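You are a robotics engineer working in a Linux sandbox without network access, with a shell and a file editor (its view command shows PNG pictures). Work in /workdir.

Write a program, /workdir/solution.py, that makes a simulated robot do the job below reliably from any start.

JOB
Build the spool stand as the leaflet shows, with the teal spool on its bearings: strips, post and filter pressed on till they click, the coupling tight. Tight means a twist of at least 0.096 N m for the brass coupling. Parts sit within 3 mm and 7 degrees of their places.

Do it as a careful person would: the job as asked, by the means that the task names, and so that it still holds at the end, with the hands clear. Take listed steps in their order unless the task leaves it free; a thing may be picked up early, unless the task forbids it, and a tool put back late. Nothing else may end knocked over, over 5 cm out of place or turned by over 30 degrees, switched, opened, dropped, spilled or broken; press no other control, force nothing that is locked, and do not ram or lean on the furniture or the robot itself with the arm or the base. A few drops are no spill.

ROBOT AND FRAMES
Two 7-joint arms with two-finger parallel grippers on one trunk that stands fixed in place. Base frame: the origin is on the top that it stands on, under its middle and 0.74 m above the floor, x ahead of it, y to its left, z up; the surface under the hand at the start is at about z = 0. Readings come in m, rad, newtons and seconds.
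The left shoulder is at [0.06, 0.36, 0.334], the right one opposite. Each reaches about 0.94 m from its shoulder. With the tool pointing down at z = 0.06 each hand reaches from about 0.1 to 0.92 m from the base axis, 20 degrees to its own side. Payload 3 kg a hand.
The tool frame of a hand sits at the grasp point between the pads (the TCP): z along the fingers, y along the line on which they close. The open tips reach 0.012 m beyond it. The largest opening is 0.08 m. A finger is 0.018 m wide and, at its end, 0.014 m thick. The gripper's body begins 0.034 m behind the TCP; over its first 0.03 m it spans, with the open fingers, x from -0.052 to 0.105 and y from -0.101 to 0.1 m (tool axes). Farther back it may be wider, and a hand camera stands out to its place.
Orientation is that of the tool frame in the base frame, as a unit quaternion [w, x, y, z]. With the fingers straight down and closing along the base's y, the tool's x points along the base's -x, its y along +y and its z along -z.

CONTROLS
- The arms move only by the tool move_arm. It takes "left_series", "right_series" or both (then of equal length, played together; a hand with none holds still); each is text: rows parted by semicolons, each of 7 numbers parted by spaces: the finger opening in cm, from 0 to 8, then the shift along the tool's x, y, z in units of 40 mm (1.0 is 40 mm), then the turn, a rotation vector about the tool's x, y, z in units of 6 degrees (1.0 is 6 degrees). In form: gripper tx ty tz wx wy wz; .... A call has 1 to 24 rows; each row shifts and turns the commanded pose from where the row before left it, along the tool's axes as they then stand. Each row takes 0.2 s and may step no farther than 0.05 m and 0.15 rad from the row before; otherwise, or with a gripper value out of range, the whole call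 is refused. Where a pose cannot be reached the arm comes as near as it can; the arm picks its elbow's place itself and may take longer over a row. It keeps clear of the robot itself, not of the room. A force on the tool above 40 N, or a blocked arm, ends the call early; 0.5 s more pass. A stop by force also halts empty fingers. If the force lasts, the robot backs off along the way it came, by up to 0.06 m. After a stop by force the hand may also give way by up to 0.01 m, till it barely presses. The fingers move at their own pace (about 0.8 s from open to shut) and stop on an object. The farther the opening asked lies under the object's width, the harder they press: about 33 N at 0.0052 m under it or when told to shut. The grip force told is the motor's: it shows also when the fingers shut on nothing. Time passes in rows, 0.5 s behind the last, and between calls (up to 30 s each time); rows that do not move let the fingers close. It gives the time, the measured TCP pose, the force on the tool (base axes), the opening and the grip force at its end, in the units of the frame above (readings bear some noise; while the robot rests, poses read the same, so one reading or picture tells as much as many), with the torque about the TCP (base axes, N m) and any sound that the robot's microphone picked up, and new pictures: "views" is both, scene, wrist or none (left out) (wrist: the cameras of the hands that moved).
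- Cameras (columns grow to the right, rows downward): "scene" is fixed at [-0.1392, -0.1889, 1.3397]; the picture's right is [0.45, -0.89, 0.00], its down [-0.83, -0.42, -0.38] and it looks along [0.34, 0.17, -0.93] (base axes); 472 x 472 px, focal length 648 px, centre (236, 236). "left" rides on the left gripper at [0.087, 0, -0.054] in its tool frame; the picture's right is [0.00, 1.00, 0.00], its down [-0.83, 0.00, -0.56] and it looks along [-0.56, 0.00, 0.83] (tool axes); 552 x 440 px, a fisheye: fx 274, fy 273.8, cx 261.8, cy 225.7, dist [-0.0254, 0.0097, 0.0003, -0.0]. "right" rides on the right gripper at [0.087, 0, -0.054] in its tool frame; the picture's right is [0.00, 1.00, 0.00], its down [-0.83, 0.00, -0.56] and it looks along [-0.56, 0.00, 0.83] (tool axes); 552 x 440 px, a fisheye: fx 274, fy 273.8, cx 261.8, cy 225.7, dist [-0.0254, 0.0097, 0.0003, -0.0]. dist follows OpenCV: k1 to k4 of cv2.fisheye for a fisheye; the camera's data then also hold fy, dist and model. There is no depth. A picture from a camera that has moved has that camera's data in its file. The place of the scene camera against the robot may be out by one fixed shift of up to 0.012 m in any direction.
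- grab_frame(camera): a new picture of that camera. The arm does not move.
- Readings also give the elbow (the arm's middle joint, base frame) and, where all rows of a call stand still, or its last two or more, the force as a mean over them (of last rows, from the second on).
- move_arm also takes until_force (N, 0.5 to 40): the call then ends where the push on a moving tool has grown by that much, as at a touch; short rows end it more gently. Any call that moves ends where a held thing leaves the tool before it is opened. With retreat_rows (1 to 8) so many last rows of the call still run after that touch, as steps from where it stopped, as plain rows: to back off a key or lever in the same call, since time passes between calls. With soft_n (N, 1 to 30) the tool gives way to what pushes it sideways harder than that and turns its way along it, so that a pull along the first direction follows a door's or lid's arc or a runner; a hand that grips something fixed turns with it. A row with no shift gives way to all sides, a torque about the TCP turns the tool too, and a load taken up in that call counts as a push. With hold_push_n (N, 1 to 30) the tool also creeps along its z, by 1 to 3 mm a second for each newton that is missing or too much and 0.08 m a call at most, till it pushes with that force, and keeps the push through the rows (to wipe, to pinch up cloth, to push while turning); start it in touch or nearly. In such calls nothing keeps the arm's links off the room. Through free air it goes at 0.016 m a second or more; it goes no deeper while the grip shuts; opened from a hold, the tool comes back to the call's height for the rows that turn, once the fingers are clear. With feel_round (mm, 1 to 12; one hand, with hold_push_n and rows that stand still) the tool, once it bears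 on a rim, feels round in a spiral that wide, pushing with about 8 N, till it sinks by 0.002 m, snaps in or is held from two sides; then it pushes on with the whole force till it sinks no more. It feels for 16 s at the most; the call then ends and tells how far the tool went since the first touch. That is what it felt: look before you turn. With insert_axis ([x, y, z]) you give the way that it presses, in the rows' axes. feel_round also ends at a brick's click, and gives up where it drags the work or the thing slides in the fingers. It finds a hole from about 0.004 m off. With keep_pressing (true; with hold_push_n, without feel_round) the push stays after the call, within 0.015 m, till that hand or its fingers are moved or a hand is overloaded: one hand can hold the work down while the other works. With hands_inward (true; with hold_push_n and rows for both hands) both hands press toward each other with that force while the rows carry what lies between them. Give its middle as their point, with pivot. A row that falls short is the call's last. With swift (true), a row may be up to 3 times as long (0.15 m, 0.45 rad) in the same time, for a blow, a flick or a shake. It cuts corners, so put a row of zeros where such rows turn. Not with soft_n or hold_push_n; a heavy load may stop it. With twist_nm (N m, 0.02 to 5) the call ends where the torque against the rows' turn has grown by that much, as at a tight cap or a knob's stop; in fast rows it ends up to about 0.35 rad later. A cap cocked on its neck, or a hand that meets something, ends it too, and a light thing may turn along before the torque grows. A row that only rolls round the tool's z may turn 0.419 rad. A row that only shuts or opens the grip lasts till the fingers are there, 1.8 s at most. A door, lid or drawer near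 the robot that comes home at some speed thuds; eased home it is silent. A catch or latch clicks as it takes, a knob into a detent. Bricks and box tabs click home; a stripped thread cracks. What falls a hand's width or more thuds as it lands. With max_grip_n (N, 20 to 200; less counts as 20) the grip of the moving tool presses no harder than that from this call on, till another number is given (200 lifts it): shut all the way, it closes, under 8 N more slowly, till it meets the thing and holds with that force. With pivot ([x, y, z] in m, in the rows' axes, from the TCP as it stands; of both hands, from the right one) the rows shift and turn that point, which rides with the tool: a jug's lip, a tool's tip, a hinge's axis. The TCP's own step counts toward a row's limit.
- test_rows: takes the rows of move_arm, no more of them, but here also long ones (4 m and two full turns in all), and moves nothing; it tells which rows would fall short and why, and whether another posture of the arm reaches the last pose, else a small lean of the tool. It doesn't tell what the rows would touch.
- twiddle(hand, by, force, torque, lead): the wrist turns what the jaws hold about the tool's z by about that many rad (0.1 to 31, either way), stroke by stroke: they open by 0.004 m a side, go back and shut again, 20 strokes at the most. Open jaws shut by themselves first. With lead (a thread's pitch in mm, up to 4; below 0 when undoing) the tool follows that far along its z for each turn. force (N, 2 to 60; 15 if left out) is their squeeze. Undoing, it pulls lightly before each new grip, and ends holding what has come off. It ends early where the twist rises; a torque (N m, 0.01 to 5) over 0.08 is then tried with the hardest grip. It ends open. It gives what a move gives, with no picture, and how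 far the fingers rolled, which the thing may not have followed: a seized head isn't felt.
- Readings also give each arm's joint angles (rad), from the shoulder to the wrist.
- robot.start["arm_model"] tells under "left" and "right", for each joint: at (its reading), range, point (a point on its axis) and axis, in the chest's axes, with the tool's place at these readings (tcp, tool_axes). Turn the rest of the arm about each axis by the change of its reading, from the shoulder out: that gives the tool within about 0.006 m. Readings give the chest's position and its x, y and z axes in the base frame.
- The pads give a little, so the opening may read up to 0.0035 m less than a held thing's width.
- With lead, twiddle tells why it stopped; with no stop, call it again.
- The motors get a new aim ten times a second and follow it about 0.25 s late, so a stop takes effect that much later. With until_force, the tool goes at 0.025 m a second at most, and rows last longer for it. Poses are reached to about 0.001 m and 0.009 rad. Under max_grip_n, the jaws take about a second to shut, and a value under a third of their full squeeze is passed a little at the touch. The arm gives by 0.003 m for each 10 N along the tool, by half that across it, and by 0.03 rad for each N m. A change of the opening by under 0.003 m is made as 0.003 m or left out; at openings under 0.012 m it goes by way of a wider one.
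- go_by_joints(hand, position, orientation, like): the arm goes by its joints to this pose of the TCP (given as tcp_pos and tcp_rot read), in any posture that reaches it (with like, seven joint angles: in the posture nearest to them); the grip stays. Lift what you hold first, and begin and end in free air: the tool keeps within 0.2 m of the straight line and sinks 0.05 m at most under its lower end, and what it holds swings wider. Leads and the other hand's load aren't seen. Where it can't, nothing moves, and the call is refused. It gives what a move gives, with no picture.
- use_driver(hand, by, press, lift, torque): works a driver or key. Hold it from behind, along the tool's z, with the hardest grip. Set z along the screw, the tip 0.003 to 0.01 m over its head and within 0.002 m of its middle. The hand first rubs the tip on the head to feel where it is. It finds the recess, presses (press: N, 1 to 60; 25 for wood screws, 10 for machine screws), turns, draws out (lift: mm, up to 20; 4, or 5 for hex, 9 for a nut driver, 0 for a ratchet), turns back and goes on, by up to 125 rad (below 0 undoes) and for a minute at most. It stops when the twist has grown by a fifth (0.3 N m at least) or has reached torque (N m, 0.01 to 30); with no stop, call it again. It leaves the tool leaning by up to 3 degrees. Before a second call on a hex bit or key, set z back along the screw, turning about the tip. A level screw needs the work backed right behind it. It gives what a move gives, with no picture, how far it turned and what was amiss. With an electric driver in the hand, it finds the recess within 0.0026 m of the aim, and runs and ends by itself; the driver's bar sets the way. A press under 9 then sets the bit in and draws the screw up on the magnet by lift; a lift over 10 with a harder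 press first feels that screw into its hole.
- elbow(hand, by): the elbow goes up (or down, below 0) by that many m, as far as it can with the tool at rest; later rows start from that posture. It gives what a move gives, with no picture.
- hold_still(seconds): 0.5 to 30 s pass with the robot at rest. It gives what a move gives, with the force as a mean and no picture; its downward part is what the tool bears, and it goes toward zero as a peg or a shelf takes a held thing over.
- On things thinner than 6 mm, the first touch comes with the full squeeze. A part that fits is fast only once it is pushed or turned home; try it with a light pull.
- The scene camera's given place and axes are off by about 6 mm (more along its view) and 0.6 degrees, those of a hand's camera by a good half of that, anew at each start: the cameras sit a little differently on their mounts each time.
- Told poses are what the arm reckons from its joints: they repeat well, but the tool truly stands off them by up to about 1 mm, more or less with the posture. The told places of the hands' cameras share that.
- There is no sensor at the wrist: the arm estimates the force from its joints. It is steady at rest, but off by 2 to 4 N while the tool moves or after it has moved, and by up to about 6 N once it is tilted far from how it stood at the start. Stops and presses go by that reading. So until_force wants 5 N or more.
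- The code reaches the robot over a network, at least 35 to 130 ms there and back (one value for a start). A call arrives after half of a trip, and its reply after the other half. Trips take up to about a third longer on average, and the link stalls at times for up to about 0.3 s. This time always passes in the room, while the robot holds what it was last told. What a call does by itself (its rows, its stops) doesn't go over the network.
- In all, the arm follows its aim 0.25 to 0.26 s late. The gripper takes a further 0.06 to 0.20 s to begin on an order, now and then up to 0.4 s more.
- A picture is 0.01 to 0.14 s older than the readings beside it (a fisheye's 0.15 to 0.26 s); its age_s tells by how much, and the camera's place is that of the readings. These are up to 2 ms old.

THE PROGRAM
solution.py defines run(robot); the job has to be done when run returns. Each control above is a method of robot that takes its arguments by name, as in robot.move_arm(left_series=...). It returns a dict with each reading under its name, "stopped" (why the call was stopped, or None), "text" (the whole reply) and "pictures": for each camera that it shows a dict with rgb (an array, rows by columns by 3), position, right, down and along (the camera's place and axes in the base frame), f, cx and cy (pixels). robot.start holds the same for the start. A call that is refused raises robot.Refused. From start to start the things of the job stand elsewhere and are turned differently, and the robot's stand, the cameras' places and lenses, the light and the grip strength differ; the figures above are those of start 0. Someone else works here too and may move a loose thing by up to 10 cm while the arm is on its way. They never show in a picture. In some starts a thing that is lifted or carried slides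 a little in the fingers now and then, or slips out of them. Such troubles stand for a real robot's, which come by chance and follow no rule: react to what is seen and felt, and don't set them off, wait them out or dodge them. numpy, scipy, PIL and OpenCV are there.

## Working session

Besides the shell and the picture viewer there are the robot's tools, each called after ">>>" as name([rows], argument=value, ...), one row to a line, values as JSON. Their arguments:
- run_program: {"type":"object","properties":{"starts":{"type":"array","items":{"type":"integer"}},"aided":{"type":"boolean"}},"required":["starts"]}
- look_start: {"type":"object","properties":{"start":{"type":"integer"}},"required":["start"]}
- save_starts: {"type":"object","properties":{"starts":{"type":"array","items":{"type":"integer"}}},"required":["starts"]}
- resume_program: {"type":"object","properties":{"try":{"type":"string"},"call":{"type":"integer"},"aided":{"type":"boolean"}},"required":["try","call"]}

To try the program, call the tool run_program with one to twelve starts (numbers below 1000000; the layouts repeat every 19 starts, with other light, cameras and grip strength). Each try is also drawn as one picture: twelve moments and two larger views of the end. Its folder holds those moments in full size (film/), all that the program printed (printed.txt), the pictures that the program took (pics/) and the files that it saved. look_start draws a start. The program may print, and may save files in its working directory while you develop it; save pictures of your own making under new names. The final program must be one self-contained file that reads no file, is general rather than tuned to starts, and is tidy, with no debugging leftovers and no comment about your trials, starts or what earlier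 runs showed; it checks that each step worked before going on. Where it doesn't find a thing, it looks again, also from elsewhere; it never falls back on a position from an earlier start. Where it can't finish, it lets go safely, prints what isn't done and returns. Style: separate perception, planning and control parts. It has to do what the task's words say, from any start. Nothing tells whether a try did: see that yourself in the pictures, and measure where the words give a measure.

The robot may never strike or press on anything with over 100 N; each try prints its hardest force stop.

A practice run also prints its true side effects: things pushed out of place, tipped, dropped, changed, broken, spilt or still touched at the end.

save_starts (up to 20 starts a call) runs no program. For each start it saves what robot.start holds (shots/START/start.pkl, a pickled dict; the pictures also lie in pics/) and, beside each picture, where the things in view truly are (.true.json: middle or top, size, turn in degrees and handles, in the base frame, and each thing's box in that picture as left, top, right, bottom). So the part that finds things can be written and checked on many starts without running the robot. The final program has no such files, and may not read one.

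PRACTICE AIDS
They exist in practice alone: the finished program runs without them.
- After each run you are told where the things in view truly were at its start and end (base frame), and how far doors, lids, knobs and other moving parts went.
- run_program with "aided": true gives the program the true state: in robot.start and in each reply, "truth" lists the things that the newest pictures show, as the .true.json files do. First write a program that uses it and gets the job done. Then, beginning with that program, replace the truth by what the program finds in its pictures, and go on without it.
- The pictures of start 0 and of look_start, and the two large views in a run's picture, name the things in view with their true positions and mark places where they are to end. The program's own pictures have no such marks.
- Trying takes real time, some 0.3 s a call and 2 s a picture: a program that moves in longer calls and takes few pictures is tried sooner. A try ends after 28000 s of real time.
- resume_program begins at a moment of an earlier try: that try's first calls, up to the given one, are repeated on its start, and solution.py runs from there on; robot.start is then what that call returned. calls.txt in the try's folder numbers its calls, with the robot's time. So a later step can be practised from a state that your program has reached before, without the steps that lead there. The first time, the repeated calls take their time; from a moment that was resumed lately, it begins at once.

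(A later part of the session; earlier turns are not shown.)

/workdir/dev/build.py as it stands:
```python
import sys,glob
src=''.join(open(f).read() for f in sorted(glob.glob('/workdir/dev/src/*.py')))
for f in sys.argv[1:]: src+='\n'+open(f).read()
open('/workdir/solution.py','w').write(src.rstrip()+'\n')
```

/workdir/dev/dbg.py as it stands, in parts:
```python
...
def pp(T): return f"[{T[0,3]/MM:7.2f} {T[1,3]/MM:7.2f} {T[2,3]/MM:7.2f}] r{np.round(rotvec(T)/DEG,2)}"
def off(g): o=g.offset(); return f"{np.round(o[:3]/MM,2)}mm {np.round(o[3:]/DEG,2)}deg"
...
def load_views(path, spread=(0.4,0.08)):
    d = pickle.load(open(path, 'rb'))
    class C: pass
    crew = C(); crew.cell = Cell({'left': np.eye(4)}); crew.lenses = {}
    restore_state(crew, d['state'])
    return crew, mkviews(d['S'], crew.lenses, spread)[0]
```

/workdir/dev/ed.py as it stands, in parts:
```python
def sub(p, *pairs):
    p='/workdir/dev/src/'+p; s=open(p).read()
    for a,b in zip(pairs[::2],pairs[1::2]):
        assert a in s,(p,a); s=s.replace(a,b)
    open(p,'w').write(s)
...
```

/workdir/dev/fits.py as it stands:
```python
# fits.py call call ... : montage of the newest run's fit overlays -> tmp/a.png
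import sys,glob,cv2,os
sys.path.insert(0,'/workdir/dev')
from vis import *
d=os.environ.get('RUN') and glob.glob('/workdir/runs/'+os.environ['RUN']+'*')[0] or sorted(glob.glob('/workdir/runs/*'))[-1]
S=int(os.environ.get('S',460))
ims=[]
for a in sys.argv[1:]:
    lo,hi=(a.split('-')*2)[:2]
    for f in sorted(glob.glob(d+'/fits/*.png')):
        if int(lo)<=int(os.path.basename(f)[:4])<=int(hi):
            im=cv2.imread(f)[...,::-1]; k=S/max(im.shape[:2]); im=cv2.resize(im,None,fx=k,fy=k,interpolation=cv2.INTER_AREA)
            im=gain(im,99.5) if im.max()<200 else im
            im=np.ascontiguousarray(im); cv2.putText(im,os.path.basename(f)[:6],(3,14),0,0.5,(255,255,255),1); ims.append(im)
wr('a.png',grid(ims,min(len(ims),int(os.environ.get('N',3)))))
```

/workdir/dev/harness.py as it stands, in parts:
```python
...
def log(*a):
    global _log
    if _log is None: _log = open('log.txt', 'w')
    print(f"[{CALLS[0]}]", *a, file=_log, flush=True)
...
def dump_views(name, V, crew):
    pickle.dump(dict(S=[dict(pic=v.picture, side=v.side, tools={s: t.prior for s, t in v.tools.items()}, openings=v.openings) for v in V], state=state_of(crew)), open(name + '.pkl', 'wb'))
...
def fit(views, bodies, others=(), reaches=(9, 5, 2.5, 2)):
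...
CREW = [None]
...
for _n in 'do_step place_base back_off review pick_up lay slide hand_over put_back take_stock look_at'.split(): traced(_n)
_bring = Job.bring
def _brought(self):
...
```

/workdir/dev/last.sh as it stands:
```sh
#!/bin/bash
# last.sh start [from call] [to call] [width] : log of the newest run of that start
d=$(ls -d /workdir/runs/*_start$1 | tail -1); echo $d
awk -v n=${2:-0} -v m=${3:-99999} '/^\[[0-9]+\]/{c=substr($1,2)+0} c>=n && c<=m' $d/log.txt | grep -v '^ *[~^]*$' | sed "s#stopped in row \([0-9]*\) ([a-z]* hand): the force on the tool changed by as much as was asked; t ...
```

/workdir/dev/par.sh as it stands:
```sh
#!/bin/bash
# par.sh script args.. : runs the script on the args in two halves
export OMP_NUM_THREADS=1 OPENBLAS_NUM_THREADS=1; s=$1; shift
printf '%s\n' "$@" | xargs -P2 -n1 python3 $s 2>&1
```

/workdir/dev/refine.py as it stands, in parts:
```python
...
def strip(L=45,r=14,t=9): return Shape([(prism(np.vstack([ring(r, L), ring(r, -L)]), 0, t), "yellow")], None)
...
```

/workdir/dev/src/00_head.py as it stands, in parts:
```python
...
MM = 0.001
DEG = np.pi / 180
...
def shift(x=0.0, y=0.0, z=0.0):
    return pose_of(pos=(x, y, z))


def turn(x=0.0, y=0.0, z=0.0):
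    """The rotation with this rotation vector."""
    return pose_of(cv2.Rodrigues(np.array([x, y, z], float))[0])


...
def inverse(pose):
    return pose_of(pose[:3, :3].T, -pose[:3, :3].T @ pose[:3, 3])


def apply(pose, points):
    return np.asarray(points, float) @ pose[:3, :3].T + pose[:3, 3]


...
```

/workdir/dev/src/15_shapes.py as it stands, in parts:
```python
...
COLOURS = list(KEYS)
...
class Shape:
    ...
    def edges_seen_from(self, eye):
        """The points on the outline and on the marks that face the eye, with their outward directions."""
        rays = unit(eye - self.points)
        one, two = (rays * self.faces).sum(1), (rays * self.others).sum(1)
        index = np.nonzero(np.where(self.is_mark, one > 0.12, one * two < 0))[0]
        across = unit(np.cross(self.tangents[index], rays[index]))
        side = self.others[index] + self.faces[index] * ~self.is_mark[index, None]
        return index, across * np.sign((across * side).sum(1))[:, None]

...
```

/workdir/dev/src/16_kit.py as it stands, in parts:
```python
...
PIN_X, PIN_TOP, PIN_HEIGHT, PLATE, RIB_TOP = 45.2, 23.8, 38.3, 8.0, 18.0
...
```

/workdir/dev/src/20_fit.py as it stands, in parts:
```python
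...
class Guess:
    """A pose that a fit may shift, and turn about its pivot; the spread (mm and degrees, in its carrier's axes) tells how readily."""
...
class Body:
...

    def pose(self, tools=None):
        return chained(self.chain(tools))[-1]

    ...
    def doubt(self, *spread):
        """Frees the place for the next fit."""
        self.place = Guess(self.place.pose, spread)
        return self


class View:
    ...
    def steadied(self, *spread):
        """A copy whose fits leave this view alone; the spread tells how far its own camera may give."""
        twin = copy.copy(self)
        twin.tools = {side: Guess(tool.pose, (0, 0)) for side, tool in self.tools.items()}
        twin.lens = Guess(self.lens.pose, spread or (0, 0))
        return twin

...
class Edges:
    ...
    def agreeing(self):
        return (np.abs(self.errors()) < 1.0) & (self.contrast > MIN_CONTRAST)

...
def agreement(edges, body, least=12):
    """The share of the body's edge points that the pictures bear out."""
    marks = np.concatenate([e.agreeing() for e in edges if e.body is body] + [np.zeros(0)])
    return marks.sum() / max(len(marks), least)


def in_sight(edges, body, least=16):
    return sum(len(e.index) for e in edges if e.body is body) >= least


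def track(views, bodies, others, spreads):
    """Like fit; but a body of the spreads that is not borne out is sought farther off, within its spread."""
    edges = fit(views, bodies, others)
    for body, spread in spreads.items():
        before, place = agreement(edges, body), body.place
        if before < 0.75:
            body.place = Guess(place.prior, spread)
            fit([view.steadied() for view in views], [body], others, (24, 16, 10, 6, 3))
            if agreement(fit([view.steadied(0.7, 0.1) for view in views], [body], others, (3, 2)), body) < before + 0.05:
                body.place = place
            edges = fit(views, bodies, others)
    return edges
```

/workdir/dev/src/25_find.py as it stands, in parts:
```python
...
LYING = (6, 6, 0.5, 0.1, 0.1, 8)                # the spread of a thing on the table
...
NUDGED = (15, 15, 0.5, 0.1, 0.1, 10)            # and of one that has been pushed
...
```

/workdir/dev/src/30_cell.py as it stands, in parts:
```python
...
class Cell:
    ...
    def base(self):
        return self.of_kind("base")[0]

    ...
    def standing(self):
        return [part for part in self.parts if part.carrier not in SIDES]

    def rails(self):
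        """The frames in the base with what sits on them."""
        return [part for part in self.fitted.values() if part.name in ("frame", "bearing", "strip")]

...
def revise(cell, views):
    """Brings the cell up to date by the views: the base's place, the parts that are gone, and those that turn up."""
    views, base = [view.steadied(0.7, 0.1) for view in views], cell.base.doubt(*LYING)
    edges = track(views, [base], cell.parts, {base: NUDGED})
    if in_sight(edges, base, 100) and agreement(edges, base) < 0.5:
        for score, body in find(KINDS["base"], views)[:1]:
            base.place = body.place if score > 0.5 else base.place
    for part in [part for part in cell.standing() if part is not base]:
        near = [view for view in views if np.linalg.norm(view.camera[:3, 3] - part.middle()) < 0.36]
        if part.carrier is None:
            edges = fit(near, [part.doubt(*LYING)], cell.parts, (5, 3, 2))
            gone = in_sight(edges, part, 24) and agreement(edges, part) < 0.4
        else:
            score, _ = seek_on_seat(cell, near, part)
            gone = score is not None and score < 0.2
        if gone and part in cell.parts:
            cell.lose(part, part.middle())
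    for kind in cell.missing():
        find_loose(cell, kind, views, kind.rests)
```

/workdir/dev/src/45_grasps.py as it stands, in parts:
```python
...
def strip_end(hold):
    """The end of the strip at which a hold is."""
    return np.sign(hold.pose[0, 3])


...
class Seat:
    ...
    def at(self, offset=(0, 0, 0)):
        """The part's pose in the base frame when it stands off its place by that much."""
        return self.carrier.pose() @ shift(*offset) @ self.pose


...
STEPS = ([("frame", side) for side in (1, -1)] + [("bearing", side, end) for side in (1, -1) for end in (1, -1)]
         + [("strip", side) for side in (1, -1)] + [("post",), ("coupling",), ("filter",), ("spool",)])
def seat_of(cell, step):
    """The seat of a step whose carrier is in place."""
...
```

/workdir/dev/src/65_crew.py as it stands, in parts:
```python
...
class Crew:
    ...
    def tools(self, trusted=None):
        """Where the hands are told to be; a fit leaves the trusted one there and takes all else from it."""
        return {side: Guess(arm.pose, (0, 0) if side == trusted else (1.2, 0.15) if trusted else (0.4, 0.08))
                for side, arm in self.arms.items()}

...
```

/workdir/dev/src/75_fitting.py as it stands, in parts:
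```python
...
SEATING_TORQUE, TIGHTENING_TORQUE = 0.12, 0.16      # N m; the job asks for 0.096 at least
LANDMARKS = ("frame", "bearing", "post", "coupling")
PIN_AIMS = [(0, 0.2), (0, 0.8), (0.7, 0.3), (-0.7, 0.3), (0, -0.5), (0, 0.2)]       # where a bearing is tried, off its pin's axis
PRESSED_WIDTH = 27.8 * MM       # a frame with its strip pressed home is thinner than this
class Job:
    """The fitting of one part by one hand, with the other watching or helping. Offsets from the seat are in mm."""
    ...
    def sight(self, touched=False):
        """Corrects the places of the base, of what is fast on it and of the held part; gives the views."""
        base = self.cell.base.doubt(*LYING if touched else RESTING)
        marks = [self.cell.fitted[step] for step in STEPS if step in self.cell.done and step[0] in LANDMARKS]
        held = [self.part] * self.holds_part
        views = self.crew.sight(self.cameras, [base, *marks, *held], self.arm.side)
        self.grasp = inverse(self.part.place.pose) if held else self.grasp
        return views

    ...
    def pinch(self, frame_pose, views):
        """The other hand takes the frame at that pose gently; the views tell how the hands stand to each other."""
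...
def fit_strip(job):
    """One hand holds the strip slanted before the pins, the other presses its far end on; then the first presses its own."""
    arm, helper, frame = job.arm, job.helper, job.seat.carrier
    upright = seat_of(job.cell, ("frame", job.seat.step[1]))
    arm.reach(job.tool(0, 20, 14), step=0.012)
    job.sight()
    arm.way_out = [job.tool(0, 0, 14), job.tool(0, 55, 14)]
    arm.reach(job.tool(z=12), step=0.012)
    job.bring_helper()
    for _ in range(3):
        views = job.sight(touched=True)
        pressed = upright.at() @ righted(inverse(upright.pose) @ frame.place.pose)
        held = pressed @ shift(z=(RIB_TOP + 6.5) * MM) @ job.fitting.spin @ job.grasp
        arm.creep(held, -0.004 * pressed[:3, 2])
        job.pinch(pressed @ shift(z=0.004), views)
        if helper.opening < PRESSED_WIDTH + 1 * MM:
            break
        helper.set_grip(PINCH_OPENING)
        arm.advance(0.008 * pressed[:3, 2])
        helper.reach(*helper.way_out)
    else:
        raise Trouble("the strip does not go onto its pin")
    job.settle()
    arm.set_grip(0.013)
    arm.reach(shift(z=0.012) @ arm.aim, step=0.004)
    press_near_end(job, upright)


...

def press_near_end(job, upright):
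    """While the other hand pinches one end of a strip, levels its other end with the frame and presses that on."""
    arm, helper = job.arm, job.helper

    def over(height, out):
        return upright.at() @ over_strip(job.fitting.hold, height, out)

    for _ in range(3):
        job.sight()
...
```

```bash
cd /workdir; dev/last.sh 12 290 776 210 | grep -E "TROUBLE|>> (br|do)|REFUSED|heard|fit be 0.*$" | grep -v "fit be.* l\[" | head -70; dev/last.sh 12 690 776 230 | grep -v go_b; cat tmp/mock.txt | tail -5
```

```text
[290] >> do_step ('bearing', 1, 1)
[290] >> bring ('bearing', 1, 1) right tilt-20 c0.6
[304] fit be 0.77 n93 [-1. 0. 0.7 -0.2 0.8 -0.4]
[304] fit be 0.78 n93 [-0.8 0. 0.7 -0.3 0.9 -0.6]
[308] fit be 0.73 n93 [-0. -0. 0.1 -0.1 0.2 -0.1]
[308] fit be 0.73 n93 [0. -0. 0. -0. 0.7 -0.1]
[312] fit be 0.43 n92 [-2.8 -0. 2.1 -0.1 4.9 -0.2]
[312] fit be 0.43 n92 [-2.8 0. 2. -0.1 5.4 -0.2]
[321] fit be 0.60 n60 [-5.2 -0.1 3.8 0.1 7.9 0.1]
[321] fit be 0.62 n60 [-4.9 -0. 3.6 0.1 8.3 0.2]
[325] fit be 0.62 n60 [0.5 -0. -0. 0. 4. 0.]
[325] fit be 0.61 n59 [0.6 -0. 0.1 0.1 4.2 0.1]
[331] fit be 0.96 n48 [-0.1 0.1 0.2 -1.3 0.5 -0.]
[331] >> do_step ('bearing', 1, -1)
[353] fit be 0.83 n48 [0.2 -0. -0.4 -0.2 -1.7 0.]
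[357] REFUSED go_by_joints go_by_joints was refused: it found no way there; nothing moved {'hand': 'right', 'position': array([0.43 , -0.108, 0.27]), 'orientation': array([-0.548, 0.795, -0.175, 0.194]), 'like'
[379] >> bring ('bearing', 1, -1) left tilt-30 c0.4
[403] fit be 0.65 n48 [1.1 -0. -0.7 -0. 1.6 -0.]
[403] fit be 0.58 n48 [1.3 -0. -0.8 -0. 1.3 -0.]
[408] fit be 0.91 n44 [-0. -0.2 0.2 0.2 -0.5 -0.]
[408] >> do_step ('bearing', -1, 1)
[424] fit be 0.81 n48 [0.1 0.1 -0.1 0.4 -1. -0.1]
[447] >> bring ('bearing', -1, 1) right tilt-30 c0.4
[471] fit be 0.58 n48 [0.7 -0. -0.5 -0. 0.6 -0.]
[471] fit be 0.60 n48 [0.8 -0. -0.5 -0. 0.6 -0.]
[476] fit be 0.95 n42 [0.1 -0.2 0.2 -0.1 0.4 -0.]
[476] >> do_step ('bearing', -1, -1)
[495] fit be 0.94 n48 [-0.1 0.2 0.3 0.4 -1.2 -0.1]
[519] >> bring ('bearing', -1, -1) right tilt-30 c0.5
[532] fit be 0.67 n48 [0.8 -0.1 -0.6 -0.1 -0.2 -0.1]
[532] fit be 0.67 n48 [1. -0. -0.7 -0. -0.7 -0.]
[543] fit be 0.46 n48 [0.9 0. -0.7 0. 0.6 0.]
[543] fit be 0.48 n48 [1. 0. -0.8 -0. 0.4 -0.]
[548] fit be 0.93 n44 [0. -0.2 0.4 0.5 -0.3 -0.]
[548] >> do_step ('strip', 1)
[590] >> bring ('strip', 1) left tilt30.5 c0.5
[631] t=766.9 move l [236.4 -36.2 49.9] F [0.4 3.1 -0.8] w26.4 g40 {'max_grip_n': 200} heard: snap
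[641] >> do_step ('strip', -1)
[687] >> bring ('strip', -1) left tilt30.5 c0.7
[719] TROUBLE the base is not where it should be @ sight:1981<sight:2314<press_near_end:2489<fit_strip:2472<do_step:2574
[744] >> do_step ('strip', -1)
[745] >> bring ('strip', -1) right tilt30.5 c0.6
[776] TROUBLE the base is not where it should be @ sight:1981<sight:2314<press_near_end:2489<fit_strip:2472<do_step:2574
 if name == 'back_off' and TROUBLES[0] >= MAX_TROUBLES: raise SystemError('early stop')
/workdir/runs/060_start12
[696] fit ba 1.00 n243 [0.1 1.7 -0.4 0. 0. -0.2] fr 0.83 n178 [0.1 -0.1 0.1 0.1 2.4 -0.1] fr 0.82 n269 [0.1 -0.1 -0. 0. -3. -0.1] be 0.00 n0 be 0.00 n0 be 0.00 n0 be 0.75 n9 st 0.96 n168 [-0.1 -0. -0.4 0.1 -0.2 0.] r[0.8 0.3 -0.8]
[696] err base[-0.5 0.6 -1.] frame[-0.3 0.1 -0.7] frame[-0.7 0.7 -0.9] bearing[-0.4 0.8 -0.] bearing[-0.6 0.4 -0.1] bearing[-0.7 -3.4 -0.3] bearing[-0.4 -1. -0.3] strip[-1. 0.3 -1.2]
[697] t=853.2 move l [241.9 42.2 85.8] F [-1.3 1.3 2.3] w8.4 g40 
[700] fit ba 1.00 n240 [0.4 0.1 0.3 0. 0. 0.] fr 0.85 n176 [0.1 -0.1 0.1 0. 2.6 -0.] fr 0.84 n230 [0.1 -0.1 -0. 0. -2.9 -0.1] be 0.00 n0 be 0.00 n0 be 0.00 n32 be 0.34 n50 st 0.98 n172 [-0.3 -0.1 0.2 0.2 -0.2 0.] r[1.2 0.3 -0.6]
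[700] err base[-0.1 0.7 -0.8] frame[0. 0.2 -0.5] frame[-0.4 0.7 -0.6] bearing[-0.1 0.8 0.2] bearing[-0.2 0.4 0.2] bearing[-0.4 -3.4 0.] bearing[-0. -0.8 -0.1] strip[-0.5 0.6 -1.2]
[701] t=855.8 move l [241.6 38.5 66.6] F [1.1 -0.1 0.5] w8.4 g40 
[703] t=858.5 move r [359.6 8. 75.3] F [0.2 1.9 0.1] w40.5 g0 
[706] fit ba 0.97 n188 [-0. 0.3 0.2 0. 0. -0.1] fr 0.89 n173 [0.2 -0.1 0.2 0.2 2.7 0.1] fr 0.59 n237 [-0.1 -0.2 0. 0.1 -2.4 0.1] be 0.00 n0 be 0.00 n0 be 0.00 n17 be 0.38 n40 st 0.87 n159 [0.1 0. -0.2 -0.1 -0. -0.1] r[0.9 0.6 -0.6
[706] err base[-0.2 1. -0.6] frame[-0. 0.4 -0.2] frame[-0.5 1. -0.3] bearing[-0.1 1.1 0.5] bearing[-0.3 0.5 0.3] bearing[-0.5 -3.3 0.3] bearing[-0.2 -0.5 0.3] strip[-0.7 0.7 -0.9]
[707] t=860.9 move l [241. 34.5 68.1] F [0.4 0.7 0.7] w8.4 g40 
[708] t=861.7 move l [241.1 33.5 68.2] F [0.3 0.9 1.4] w8.4 g40 
[709] t=862.5 move l [240.7 32.4 68.1] F [-0.1 -0.1 0.3] w8.4 g40 
[710] t=863.2 move l [241.8 31.3 67.9] F [0. -0.2 0.5] w8.4 g40 
[711] t=864.0 move l [241.3 30.7 69.1] F [0. -0.7 0.7] w8.4 g40 
[712] t=865.5 move r [349.1 11.9 65.] F [-0.4 0.8 1.4] w40.5 g0 
[713] t=867.7 move r [328.6 14.3 42.1] F [0. 1.5 0.2] w40.5 g0 {'until_force': 8} 
[714] t=873.5 move r [328.8 14.4 42.1] F [1.9 3.1 -0.7] w27.1 g18 {'max_grip_n': 20} 
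[715] t=874.8 move l [240.8 31. 68.9] F [-0.9 -0.5 1.5] w13.2 g0 {'max_grip_n': 200} 
[716] t=876.0 move l [240.7 31.2 80.7] F [1.4 -0.1 -0.5] w13.2 g0 
[719] fit ba 0.26 n113 [0.5 -0.3 -0.1 -0. 0. 0.5] fr 0.21 n103 [0. 0. -0. -0. -0.2 0.] fr 0.28 n127 [-0.1 0. 0. 0. -3. -0.] be 0.00 n0 be 0.00 n0 be 0.00 n0 be 0.00 n0 r[-0.5 -0.1 -0.3]
[719] fit ba 0.29 n112 [1.2 0.1 0.2 -0. -0. 1.7]
[719] fit ba 0.29 n112 [1.2 0.3 0.1 -0. -0. 1.6]
[719] fit ba 0.29 n112 [0.6 -0.4 -0. -0. 0. 0.8] fr 0.20 n105 [0. 0. -0. -0. -1. 0.1] fr 0.37 n147 [-0.1 0. 0. -0. -4.2 0.3] be 0.00 n0 be 0.00 n0 be 0.00 n0 be 0.00 n0 r[-0.8 -1. -0.4]
[719] TROUBLE the base is not where it should be @ sight:1981<sight:2314<press_near_end:2489<fit_strip:2472<do_step:2574
[719] >> back_off
[719] CHECKPOINT 0719
[720] t=879.6 move r [328.6 14.1 42.1] F [0.4 0.8 0.5] w35.2 g0 {'max_grip_n': 200} 
[721] t=880.8 move l [240.4 31.5 94.5] F [0.9 0.4 0.] w13.2 g0 
[722] t=881.8 move l [242.2 30.7 123.3] F [0.3 0.7 0.5] w13.2 g0 
[723] t=883.2 move r [338.8 12.6 53.5] F [-0.5 0.7 -0.2] w35.2 g0 
[724] t=884.1 move r [359.2 10.9 75.7] F [0.6 1.2 -0.6] w35.2 g0 
[724] >> review
[724] >> look_at 
[725] t=885.3 move l [242.1 30.4 190.6] F [-1. -1. -1.5] w13.2 g0 
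[726] t=886.7 move r [358.7 11.7 191.] F [-0.3 0.9 -0.2] w35.2 g0 
[729] t=893.8 move l [480. 209.6 110.6] F [0.8 -0.1 0.2] w13.2 g0 
[732] t=896.2 move l [445.4 149.2 131.2] F [1.1 -0.8 -0.8] w13.2 g0 
[734] >> look_at 
[735] t=899.0 move l [445.3 148.8 191.] F [1.5 0.4 -0.3] w13.2 g0 
[739] t=906.3 move r [314.6 12.5 136.2] F [-2.4 1.6 1.4] w35.2 g0 
[742] t=909.4 move r [279.9 -48.8 156.1] F [-1.8 0.8 0.5] w35.2 g0 
[744] >> do_step ('strip', -1)
[744] CHECKPOINT 0744
[745] t=913.5 move r [280. -48.8 156.] F [-1.7 0.9 0.5] w16.1 g0 {'max_grip_n': 200} 
[745] CHECKPOINT 0745
[745] >> bring ('strip', -1) right tilt30.5 c0.6
[746] t=914.8 move l [523.2 377.7 406.6] F [0.4 0.5 -1.4] w41.4 g0 {'max_grip_n': 200} 
[748] t=918.0 move r [250.6 52.5 124.9] F [0.2 0.1 0.9] w16.1 g0 
[753] fit ba 0.79 n284 [-2.3 -5.4 -0.1 0. -0. 7.5] fr 0.87 n166 [0.1 -0. 0.1 0. 2.9 -0.] fr 0.74 n155 [-0.1 -0. -0. 0.1 -2.3 0.1] be 0.00 n0 be 0.00 n0 be 0.00 n0 be 0.00 n16 l[0.2 -0.2 -1.5]
[753] err base[-1. 0.1 -0.8] frame[-1.4 0. -0.6] frame[-0.7 -0.2 -0.6] bearing[-1.2 1.7 0.1] bearing[-0.6 1. 0.1] bearing[-0.9 -2. 0.] bearing[-0.5 -2.3 0.1]
[754] t=924.1 move r [240.5 41. 87.5] F [0. -0.9 1.1] w16.1 g0 
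[757] fit ba 0.84 n281 [0.5 0. 0.2 -0. -0. 0.] fr 0.90 n165 [0.2 0.1 0.1 0.1 3. 0.] fr 0.81 n129 [-0.1 -0.1 -0. 0.1 -2.3 0.1] be 0.00 n0 be 0.00 n0 be 0.00 n0 be 0.00 n22 l[0.6 -0.1 -1.4]
[757] err base[-0.5 0.2 -0.6] frame[-0.8 -0. -0.4] frame[-0.3 -0.2 -0.4] bearing[-0.6 1.7 0.3] bearing[-0. 0.9 0.2] bearing[-0.4 -2. 0.2] bearing[-0.1 -2.2 0.4]
[758] t=926.7 move r [241.1 39. 68.5] F [1.2 -0.9 1.] w16.1 g0 
[760] t=928.6 move l [365.6 14.3 75.] F [0. -0.1 -0.8] w41.4 g0 
[763] fit ba 0.86 n239 [-0.2 0.2 0.1 0. 0.1 -0.1] fr 0.86 n176 [0.2 -0.1 0.3 -0.1 2.5 0.1] fr 0.86 n181 [-0. -0. 0.2 0. -2.6 -0.1] be 0.50 n6 be 0.00 n0 be 0.00 n0 be 0.00 n2 l[0.9 0. -1.1]
[763] err base[-0.7 0.3 -0.5] frame[-1.1 0.3 -0.] frame[-0.4 0. -0.1] bearing[-0.9 1.1 0.5] bearing[-0.3 1.4 0.8] bearing[-0.5 -1.6 0.5] bearing[-0.1 -2.1 0.6]
[764] t=930.9 move r [240.4 35.6 69.9] F [0.9 -2.5 -0.9] w16.1 g0 
[765] t=931.7 move r [240.6 33.7 69.9] F [1.8 0.5 1.1] w16.1 g0 
[766] t=932.4 move r [241.6 32.6 70.1] F [0.5 -0.4 0.4] w16.1 g0 
[767] t=933.2 move r [241.2 31.6 70.1] F [-0.8 -0.6 0.8] w16.1 g0 
[768] t=934.0 move r [240.4 31. 69.3] F [-1.1 -0.8 -0.9] w16.1 g0 
[769] t=935.7 move l [350.1 17.9 65.2] F [0.2 0.3 2.7] w41.4 g0 
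[770] t=938.0 move l [329.7 19.3 42.6] F [1.9 -1.4 0.7] w41.4 g0 {'until_force': 8} 
[771] t=943.8 move l [329.8 19.4 42.5] F [1.6 -1.2 0.8] w26.8 g18 {'max_grip_n': 20} 
[772] t=944.8 move r [240.8 31.3 69.7] F [-0.9 -1.1 0.] w13.2 g0 {'max_grip_n': 200} 
[773] t=946.0 move r [241.1 31.4 81.5] F [0.4 -1.5 0.4] w13.2 g0 
[776] fit ba 0.31 n100 [0.7 -0.1 -0.1 -0. -0. 0.5] fr 0.44 n96 [-0. 0. -0.1 -0.1 -1.7 0.2] fr 0.12 n109 [0. -0. 0. 0. 0.4 -0.] be 0.00 n0 be 0.00 n0 be 0.00 n0 be 0.00 n0 l[0.2 -0.6 -1.1]
[776] fit ba 0.28 n99 [0.6 -0.5 -0.1 0. -0. 1.3]
[776] fit ba 0.28 n100 [0.5 -0.5 -0. 0. -0. 1.4]
[776] fit ba 0.28 n99 [0.5 -0. -0.2 0. -0. 0.7] fr 0.46 n96 [-0. 0. -0. -0.1 -1.8 0.3] fr 0.18 n107 [0.1 -0.1 0. 0. 0.9 -0.] be 0.00 n0 be 0.00 n0 be 0.00 n0 be 0.17 n5 l[0.8 0. -1.1]
[776] TROUBLE the base is not where it should be @ sight:1981<sight:2314<press_near_end:2489<fit_strip:2472<do_step:2574
[776] >> back_off
[776] Traceback (most recent call last):
 File "solution.py", line 2760, in run
 try: _run(robot)
 File "solution.py", line 2620, in run
 persist(crew, do_next_step)
 File "solution.py", line 2601, in persist
 recovery(crew)
 File "solution.py", line 2591, in recover
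 back_off(crew)
 File "solution.py", line 2727, in g
 if name == 'back_off' and TROUBLES[0] >= MAX_TROUBLES: raise SystemError('early stop')
SystemError: early stop
[776] CHECKPOINT 0776
[776] END 7 318s
13 done 7 calls 739 zmax 0.56 gap 47@('strip', 1) 56s nowatch fr nowatch be nowatch st ('strip', -1) Trouble: the left arm finds no free way. ('strip', -1) GIVEUP there have been too many troubles
15 done 12 calls 935 zmax 0.54 gap 50@('frame', 1) 51s nowatch be nowatch fi
16 done 12 calls 920 zmax 0.56 gap 37@('strip', -1) 56s nowatch fr nowatch be nowatch st ('strip', 1) Trouble: the right arm finds no free way. nowatch fi
18 done 12 calls 917 zmax 0.55 gap 41@('coupling',) 47s nowatch fr nowatch be nowatch sp
17 done 12 calls 1063 zmax 0.60 gap 30@('coupling',) 77s nowatch fr ('frame', -1) Trouble: no way can be cleared for the left arm. nowatch be nowatch po nowatch fi nowatch sp
```

```bash
cd /workdir; S=560 N=3 python3 dev/fits.py 705-706 718-719 775-776; dev/last.sh 12 608 641 230 | grep -v "go_b\|err"
```

```text
/workdir/runs/060_start12
[608] t=734.3 move r [356.2 -39.3 75.8] F [-0.1 -0.2 0.3] w40.5 g0 
[611] fit ba 0.91 n193 [-0.3 -0.1 0.2 -0. 0. -0.] fr 0.75 n238 [-0.2 -0.2 0. 0.1 3.2 0.1] fr 0.87 n190 [-0.1 -0. 0.2 0. -1.6 -0.] be 0.23 n30 be 0.50 n12 be 0.00 n0 be 0.00 n0 st 0.79 n162 [0. 0. 0.1 -0.1 -0.2 -0.1] r[0.4 0.8 -0.6
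[612] t=736.7 move l [235.2 -51.4 69.7] F [0.1 -0.6 0.4] w8.4 g40 
[613] t=737.4 move l [235.2 -51.4 69.4] F [0.3 -0.1 0.4] w8.4 g40 
[614] t=738.2 move l [235.5 -49.8 69.5] F [-0.2 -0.3 1.] w8.4 g40 
[615] t=739.0 move l [235.5 -48.7 69.2] F [0. -0.2 1.] w8.4 g40 
[616] t=739.7 move l [234.6 -47.5 69.3] F [-0.5 1.2 -1.] w8.4 g40 
[617] t=740.5 move r [345.3 -43.4 64.5] F [0.9 1.5 -0.4] w40.5 g0 
[618] t=742.7 move r [325.6 -42.9 42.7] F [0.3 1.3 0.3] w40.5 g0 {'until_force': 8} 
[619] t=748.5 move r [325.9 -42.9 42.8] F [0.5 1.7 0.7] w26.8 g19 {'max_grip_n': 20} 
[620] t=749.6 move l [234.6 -47.5 69.2] F [-0.6 1.4 -0.3] w13.2 g0 {'max_grip_n': 200} 
[621] t=750.8 move l [234.4 -47.7 81.4] F [0.9 -0.6 -0.2] w13.2 g0 
[624] fit ba 0.26 n148 [0.4 -1. -0.1 0. -0. -0.3] fr 0.29 n110 [0. -0. -0. 0. 1.4 -0.1] fr 0.19 n135 [-0. 0. 0. -0. -0.3 -0.1] be 0.00 n0 be 0.00 n0 be 0.00 n0 be 0.00 n0 r[0.1 0.2 -0.7]
[624] fit ba 0.69 n151 [0.6 -4.6 0. -0. -0. -3.4]
[624] fit ba 0.76 n152 [0.5 -4.8 -0. 0. -0. -3.3]
[624] fit ba 0.81 n153 [0.7 -4.6 -0.1 0. -0. -3.4] fr 0.49 n162 [-0.1 -0. -0.1 0. 0.8 0.3] fr 0.64 n135 [-0.1 0.1 0. 0.1 -2. -0.1] be 0.00 n0 be 0.00 n0 be 0.00 n0 be 0.00 n0 r[0.5 0.7 -0.7]
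[625] t=753.7 move l [237. -35.1 79.5] F [-1.7 0.4 0.5] w13.2 g0 
[626] t=756.0 move l [236.2 -35.2 67.2] F [-0.9 1.1 -0.1] w13.2 g0 {'until_force': 6} STOP8
[627] t=757.0 move l [236.3 -35.1 74.2] F [-0.6 0.9 1.2] w13.2 g0 
[628] t=758.3 move l [236.4 -35.1 74.2] F [-0.4 0.3 -0.4] w41.4 g0 {'max_grip_n': 200} 
[629] t=759.1 move l [236.3 -36.6 74.1] F [-0.3 0.8 0.1] w41.4 g0 
[630] t=761.1 move l [236.7 -36.6 49.9] F [-0.7 0.7 0.9] w41.4 g0 {'until_force': 8} 
[631] t=766.9 move l [236.4 -36.2 49.9] F [0.4 3.1 -0.8] w26.4 g40 {'max_grip_n': 200} heard: snap
[632] t=767.8 move r [325.9 -43.6 42.7] F [0. -0.8 0.1] w26.8 g40 {'max_grip_n': 200} 
[633] t=769.0 move r [326. -42.5 42.7] F [0.8 0.3 0.1] w35.9 g0 {'max_grip_n': 200} 
[634] t=770.2 move l [236.3 -36.7 49.9] F [-0.3 0.9 0.] w36.3 g0 {'max_grip_n': 200} 
[635] t=771.3 move r [335.6 -43.1 53.8] F [-0.2 0.2 -1.1] w35.9 g0 
[636] t=772.3 move r [355.9 -44.2 75.1] F [0.4 -0.1 -1.6] w35.9 g0 
[637] t=773.7 move l [235.6 -36.4 65.5] F [-1. 1. -0.6] w36.3 g0 
[638] t=774.7 move l [236.3 -36.7 97.3] F [-0.5 0.6 0.3] w36.3 g0 
[641] fit ba 0.93 n289 [0.2 -1.6 0.1 -0. -0. 1.5] fr 0.90 n235 [-0.1 -0.1 0.1 0.1 2.7 -0.1] fr 0.71 n207 [-0.1 -0.1 0.2 0. -2. 0.] be 0.00 n0 be 0.00 n0 be 0.00 n0 be 0.00 n0 r[1. 0.5 -0.3]
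[641] fit st 0.91 n155 [-0. -1.5 0.2 -1.5 -0.2 0.6]
[641] >> do_step ('strip', -1)
[641] CHECKPOINT 0641
[641] >> pick_up strip right tilt-15 c1.0
```

View /workdir/tmp/a.png

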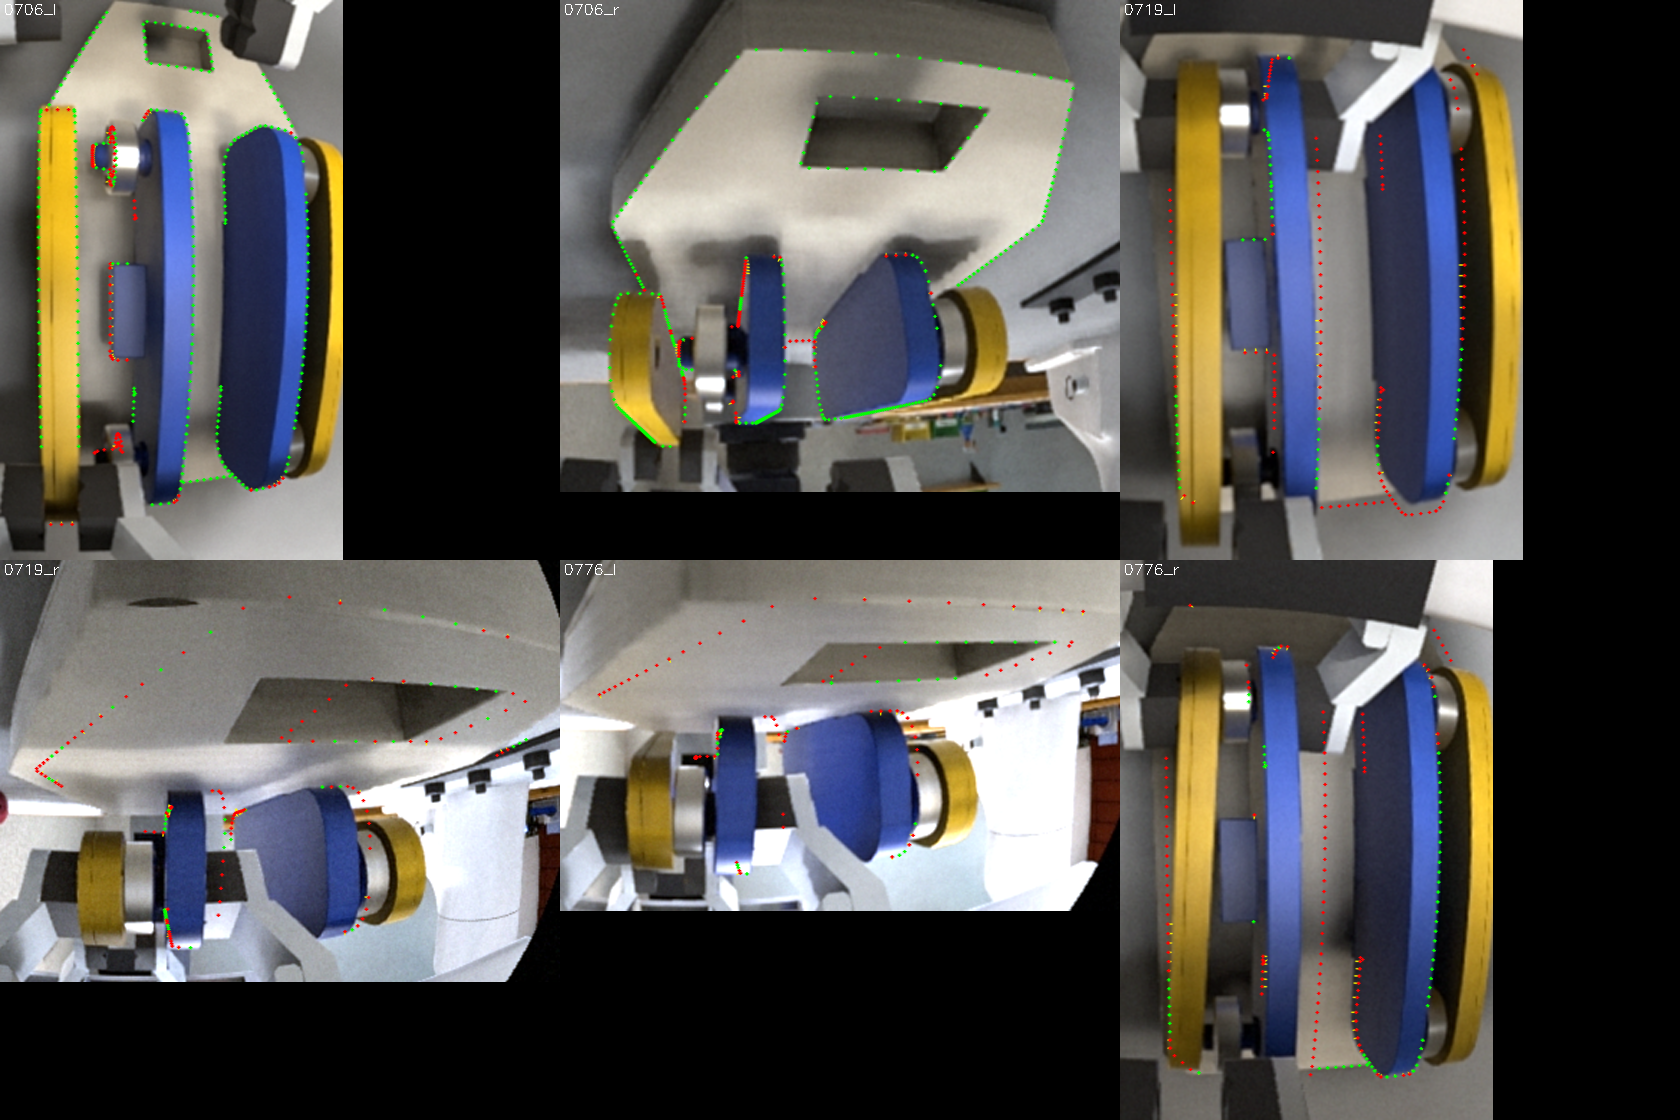

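```bash
cd /workdir; export OMP_NUM_THREADS=1; cat > tmp/e.py <<'E'
exec(open('dev/ed.py').read())
sub('15_shapes.py','''        index = np.nonzero(np.where(self.is_mark, one > 0.12, one * two < 0))[0]''',
'''        flattest = np.where(self.colours == COLOURS.index("red"), 0.3, 0.12)     # a bearing's seal is sunk
        index = np.nonzero(np.where(self.is_mark, one > flattest, one * two < 0))[0]''')
sub('20_fit.py','''    def pose(self, tools=None):''','''    def belongs_to(self, other):
        """Whether this is the other body or rides on it."""
        return self is other or isinstance(self.carrier, Body) and self.carrier.belongs_to(other)

    def pose(self, tools=None):''',
'''    """The share of the body's edge points that the pictures bear out."""
    marks = np.concatenate([e.agreeing() for e in edges if e.body is body] + [np.zeros(0)])''',
'''    """The share of the edge points of the body and its riders that the pictures bear out."""
    marks = np.concatenate([e.agreeing() for e in edges if e.body.belongs_to(body)] + [np.zeros(0)])''',
'''for e in edges if e.body is body) >= least''','''for e in edges if e.body.belongs_to(body)) >= least''',
'''        before, place = agreement(edges, body), body.place
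        if before < 0.75:
            body.place = Guess(place.prior, spread)
            fit([view.steadied() for view in views], [body], others, (24, 16, 10, 6, 3))
            if agreement(fit([view.steadied(0.7, 0.1) for view in views], [body], others, (3, 2)), body) < before + 0.05:
''','''        before, place, group = agreement(edges, body), body.place, [one for one in bodies if one.belongs_to(body)]
        if before < 0.7:
            body.place = Guess(place.prior, spread)
            fit([view.steadied() for view in views], group, others, (36, 24, 16, 10, 6, 3))
            if agreement(fit([view.steadied(0.7, 0.1) for view in views], group, others, (3, 2)), body) < before + 0.05:
''')
sub('30_cell.py','''    edges = track(views, [base], cell.parts, {base: NUDGED})''','''    edges = track(views, [base, *cell.landmarks()], cell.parts, {base: NUDGED})''',
'''    for part in [part for part in cell.standing() if part is not base]:
''','''    covered = [part for step, part in cell.fitted.items() if step[0] == "bearing" and ("strip", step[1]) in cell.fitted]
    for part in [part for part in cell.standing() if part not in [base, *covered]]:
''',
'''    def rails(self):''','''    def landmarks(self):
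        """The parts that are fast on the base and tell its place well."""
        return [part for step, part in self.fitted.items() if step in self.done and part.name in ("frame", "bearing", "post")]

    def rails(self):''')
sub('75_fitting.py','''LANDMARKS = ("frame", "bearing", "post", "coupling")
''','','''        marks = [self.cell.fitted[step] for step in STEPS if step in self.cell.done and step[0] in LANDMARKS]
''','','[base, *marks, *held]','[base, *self.cell.landmarks(), *held]',
'''        job.pinch(pressed @ shift(z=0.004), views)
''','''        job.pinch(pressed @ shift(z=0.004), views)
        job.cell.base.place.pose = swung(upright, strip_end(job.fitting.hold)) @ job.cell.base.pose()
''',
'''def press_near_end(''','''def swung(upright, end):
    """How the stand turns about the pin at this end of a frame while the other pin is drawn into the strip."""
    pin = apply(upright.at(), (end * PIN_X * MM, 0, PIN_TOP * MM))
    return shift(*pin) @ turn(z=end * 3.5 * DEG) @ shift(*-pin)


def press_near_end(''')
sub('../harness.py',"_bring = Job.bring","""_revise = revise
def revise(cell, views):
    if views: dump_views('rev_' + views[-1].tag, views, CREW[0])
    b = cell.base.pose(); _revise(cell, views); log('   revise base', pp(inverse(b) @ cell.base.pose()))
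_bring = Job.bring""")
E
python3 tmp/e.py; grep -n "rails()" dev/src/*; grep -n "spin" dev/src/50_plans.py | head -20; cat > tmp/t.py <<'E'
exec(open('dev/load.py').read())
ims=[]
for k0,k in (('0611','0624'),('0706','0719'),('0763','0776')):
  for sw in (0,1):
    c0=load_views(glob.glob(f'runs/060_start12/fits/{k0}*.pkl')[0])[0].cell
    crew,V=load_views(glob.glob(f'runs/060_start12/fits/{k}*.pkl')[0]); c=crew.cell
    hs=V[0].side if V[0].openings[V[0].side]<.02 else V[1].side
    for v in V:
        for s,t in v.tools.items(): t.spread=Guess(t.pose,(0,0) if s==hs else (1.2,.15)).spread
    for a,b in zip(c.parts,c0.parts):
        if a.name in('base','frame'): a.place.pose=b.place.pose
    side=1 if k=='0624' else -1
    up=seat_of(c,('frame',side)); end=np.sign(apply(inverse(up.at()),V[0].tools[hs].pose[:3,3])[0])
    b0=c.base.pose()
    if sw: c.base.place.pose=swung(up,end)@c.base.pose()
    B=[c.base.doubt(*LYING)]+c.landmarks()
    E=track(V,B,c.parts,{c.base:NUDGED})
    print(k,sw,end,f"{agreement(E,c.base):.2f}",pp(inverse(b0)@c.base.pose()),off(c.base.place))
E
python3 tmp/t.py
```

```text
dev/src/50_plans.py:47:            clearance = Clearance(kinematics[side], pinch.opening, cell.obstacles(cell.rails()))
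dev/src/50_plans.py:71:            clearance = Clearance(kinematics[side], PINCH_OPENING, cell.obstacles(cell.rails()))
19:    """A way to bring a part to its seat, turned by the spin; where the other hand helps, with its line and its (frame, pinch)."""
21:    def __init__(self, cost, side, hold, spin, line, helping=None, pinch=None):
22:        self.cost, self.side, self.hold, self.spin, self.line = cost, side, hold, spin, line
173:        for spin in spins(8):
174:            pose = shift(*spot) @ spin @ rest
0624 0 -1.0 0.65 [   4.54    0.87   -0.07] r[ 0.    0.03 -3.42] [ 0.7  -4.57 -0.07]mm [ 0.02 -0.01 -3.42]deg
0624 1 -1.0 0.65 [   4.54    0.88   -0.07] r[ 0.01  0.02 -3.42] [-1.21 -0.09 -0.07]mm [ 0.02 -0.01  0.08]deg
0719 0 1.0 0.66 [  -4.80    2.81   -0.06] r[-0.02 -0.    3.74] [ 3.15  4.59 -0.06]mm [0.   0.02 3.74]deg
0719 1 1.0 0.65 [  -4.82    2.82   -0.05] r[-0.02 -0.    3.74] [ 0.76  0.35 -0.05]mm [0.   0.02 0.24]deg
0776 0 1.0 0.65 [  -3.99    0.46   -0.08] r[ 0.01 -0.01  1.9 ] [ 0.52  3.98 -0.08]mm [-0.   -0.01  1.9 ]deg
0776 1 1.0 0.65 [  -3.99    0.47   -0.08] r[ 0.   -0.01  1.91] [-1.62 -0.39 -0.08]mm [-0.   -0.01 -1.59]deg
```

```bash
cd /workdir; python3 dev/build.py dev/harness.py; sed -n '686,688p' runs/060_start12/calls.txt | cut -c1-150; (V=1 dev/par.sh dev/mock.py 2 > tmp/mock2.txt 2>&1 &); sed -n 1,135p dev/src/50_plans.py
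```

```text
686 835.8 s grab_frame
687 835.9 s grab_frame
688 837.1 s move_arm
# ======================================================================================
# Planning: picking up, handing over and fitting
# ======================================================================================

PICK_HEIGHT = 0.065
HANDOVER_RUN = 0.055
PINCH_RUN = 0.045
PINCH_OPENING = 0.041


class Pick:
    """A way to come down on a part: the grasp is meant for the part turned by the symmetry."""

    def __init__(self, side, grasp, symmetry, line):
        self.side, self.grasp, self.symmetry, self.line, self.cost = side, grasp, symmetry, line, line.cost


class Fitting:
    """A way to bring a part to its seat, turned by the spin; where the other hand helps, with its line and its (frame, pinch)."""

    def __init__(self, cost, side, hold, spin, line, helping=None, pinch=None):
        self.cost, self.side, self.hold, self.spin, self.line = cost, side, hold, spin, line
        self.helping, self.pinch = helping, pinch


def cheapest(plans):
    return min((plan for plan in plans if plan), key=lambda plan: plan.cost, default=None)


def plan_pick(cell, kinematics, side, part, grasp, pose=None):
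    """The easiest way to come down on the part, where it is or at that pose, with this grasp; or None."""
    clearance = Clearance(kinematics[side], grasp.opening, cell.obstacles([part]))
    plans = []
    for symmetry in HANDLING[part.name].symmetries:
        tool = (part.pose() if pose is None else pose) @ symmetry @ grasp.pose
        line = (tool @ turn(y=-grasp.tilt * DEG))[2, 2] < -0.95 and plan_line(clearance, [shift(z=PICK_HEIGHT) @ tool, tool])
        plans.append(line and Pick(side, grasp, symmetry, line))
    return cheapest(plans)


def helping_lines(cell, kinematics, side, places):
    """The lines on which this hand can come to pinch frames at these ends, each with its frame and its grasp."""
    lines = {}
    for frame, end in places:
        for pinch in pinches(end):
            tool = frame.pose() @ pinch.pose
            clearance = Clearance(kinematics[side], pinch.opening, cell.obstacles(cell.rails()))
            for line in plan_lines(clearance, [tool @ shift(z=-PINCH_RUN), tool], tries=4, variety=0.4):
                lines[line] = frame, pinch
    return lines


def fitting_ways(seat, hold, in_part):
    """The tool poses with which a part can be fitted, for each symmetry that leaves the hand above it."""
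    if seat.name == "strip":
        held = [seat.at(offset) @ pitched(hold) @ in_part for offset in seat.way]
        yield pitched(hold), held + [seat.carrier.pose() @ over_strip(hold, height, 16) for height in (27, -3)]
        return
    for symmetry in HANDLING[seat.name].symmetries:
        tools = [seat.at(offset) @ symmetry @ in_part for offset in seat.way]
        if (seat.at() @ symmetry @ hold.pose)[2, 2] < -0.75:
            yield symmetry, tools + [tools[-1] @ turn(z=STROKE)] * (seat.name == "coupling")


def plan_fittings(cell, kinematics, seat, side, holds, part=None):
    """For each of the holds, the easiest way for this hand to fit a part. If the part is given, it is already in the hand."""
    fittings, helpers = [], {}
    for hold in holds:
        ways = fitting_ways(seat, hold, inverse(part.place.pose) if part else hold.pose)
        if seat.name == "strip":
            clearance = Clearance(kinematics[side], PINCH_OPENING, cell.obstacles(cell.rails()))
            places = ((seat.carrier, -strip_end(hold)),)
        else:
            clearance = Clearance(kinematics[side], hold.opening, cell.obstacles([cell.fitted.get(seat.step)]))
            places = tuple((cell.fitted["frame", s], -s) for s in (1, -1) if seat.name == "coupling")
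        if not places:
            lines = [(symmetry, plan_line(clearance, tools), 2 * (1 + tools[0][2, 2])) for symmetry, tools in ways]
            fittings.append(cheapest(line and Fitting(line.cost + slant, side, hold, symmetry, line) for symmetry, line, slant in lines))
            continue
        lines = {line: symmetry for symmetry, tools in ways for line in plan_lines(clearance, tools, tries=4, variety=0.4)}
        if lines and places not in helpers:
            helpers[places] = helping_lines(cell, kinematics, OTHER[side], places)
        both = lines and plan_together(list(lines), list(helpers[places]))
        if both:
            cost, line, helping = both
            fittings.append(Fitting(cost, side, hold, lines[line], line, helping, helpers[places][helping]))
    return sorted((fitting for fitting in fittings if fitting), key=lambda fitting: fitting.cost)


def all_fittings(cell, kinematics, seat):
    return [fitting for side in SIDES for fitting in plan_fittings(cell, kinematics, seat, side, HANDLING[seat.name].holds)]


def tightness(room):
    return 40 * max(0.025 - room, 0)


def plan_transfers(cell, kinematics, part, fittings, pose=None):
    """The ways to pick the part up for one of the fittings, as (cost, pick, fitting), the best first."""
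    picks, plans = {}, []
    for fitting in fittings:
        ways = [(fitting.side, fitting.hold, 0.025)]
        ways += [(OTHER[fitting.side], grasp, room_between(grasp, fitting.hold)) for grasp in HANDLING[part.name].picks]
        for side, grasp, room in ways:
            if room and (side, grasp) not in picks:
                picks[side, grasp] = plan_pick(cell, kinematics, side, part, grasp, pose)
            if room and picks[side, grasp]:
                plans.append((picks[side, grasp].cost + fitting.cost + tightness(room), picks[side, grasp], fitting))
    return sorted(plans, key=lambda plan: plan[0])


def plan_handover(clearances, giver, in_part, hold, rng, wanted=12):
    """A pose in the air at which one hand can take the part from the other; in_part is the giver's tool in the part's frame.

    Gives (the part's pose, the giver's posture, the taker's posture before it closes in), or None.
    """
    taker, near = OTHER[giver], np.array([0.36, 0, 0.24])
    found = []
    for attempt in range(4000):
        place = near + rng.normal(size=3) * (0.05, 0.07, 0.03) * (1 + attempt / 1500)
        part = pose_of(Rotation.random(rng=rng).as_matrix(), place)
        tools = {giver: part @ in_part, taker: part @ hold.pose}
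        if max(tool[2, 2] for tool in tools.values()) > -0.25 or tools["left"][1, 2] > tools["right"][1, 2]:
            continue
        if not all(len(clearances[side].kinematics.postures(tool, 0.3)) for side, tool in tools.items()):
            continue
        away = {side: tool @ shift(z=-HANDOVER_RUN) for side, tool in tools.items()}
        giving = plan_line(clearances[giver], [away[giver], tools[giver]], tries=2)
        taking = giving and plan_line(clearances[taker].beside(clearances[giver], giving.last, True), [away[taker], tools[taker]], tries=2)
        if taking:
            found.append((giving.cost + taking.cost + 3 * np.linalg.norm(place - near), part, giving.last, taking.first))
        if len(found) >= wanted:
            break
    return min(found, key=lambda plan: plan[0])[1:] if found else None
```

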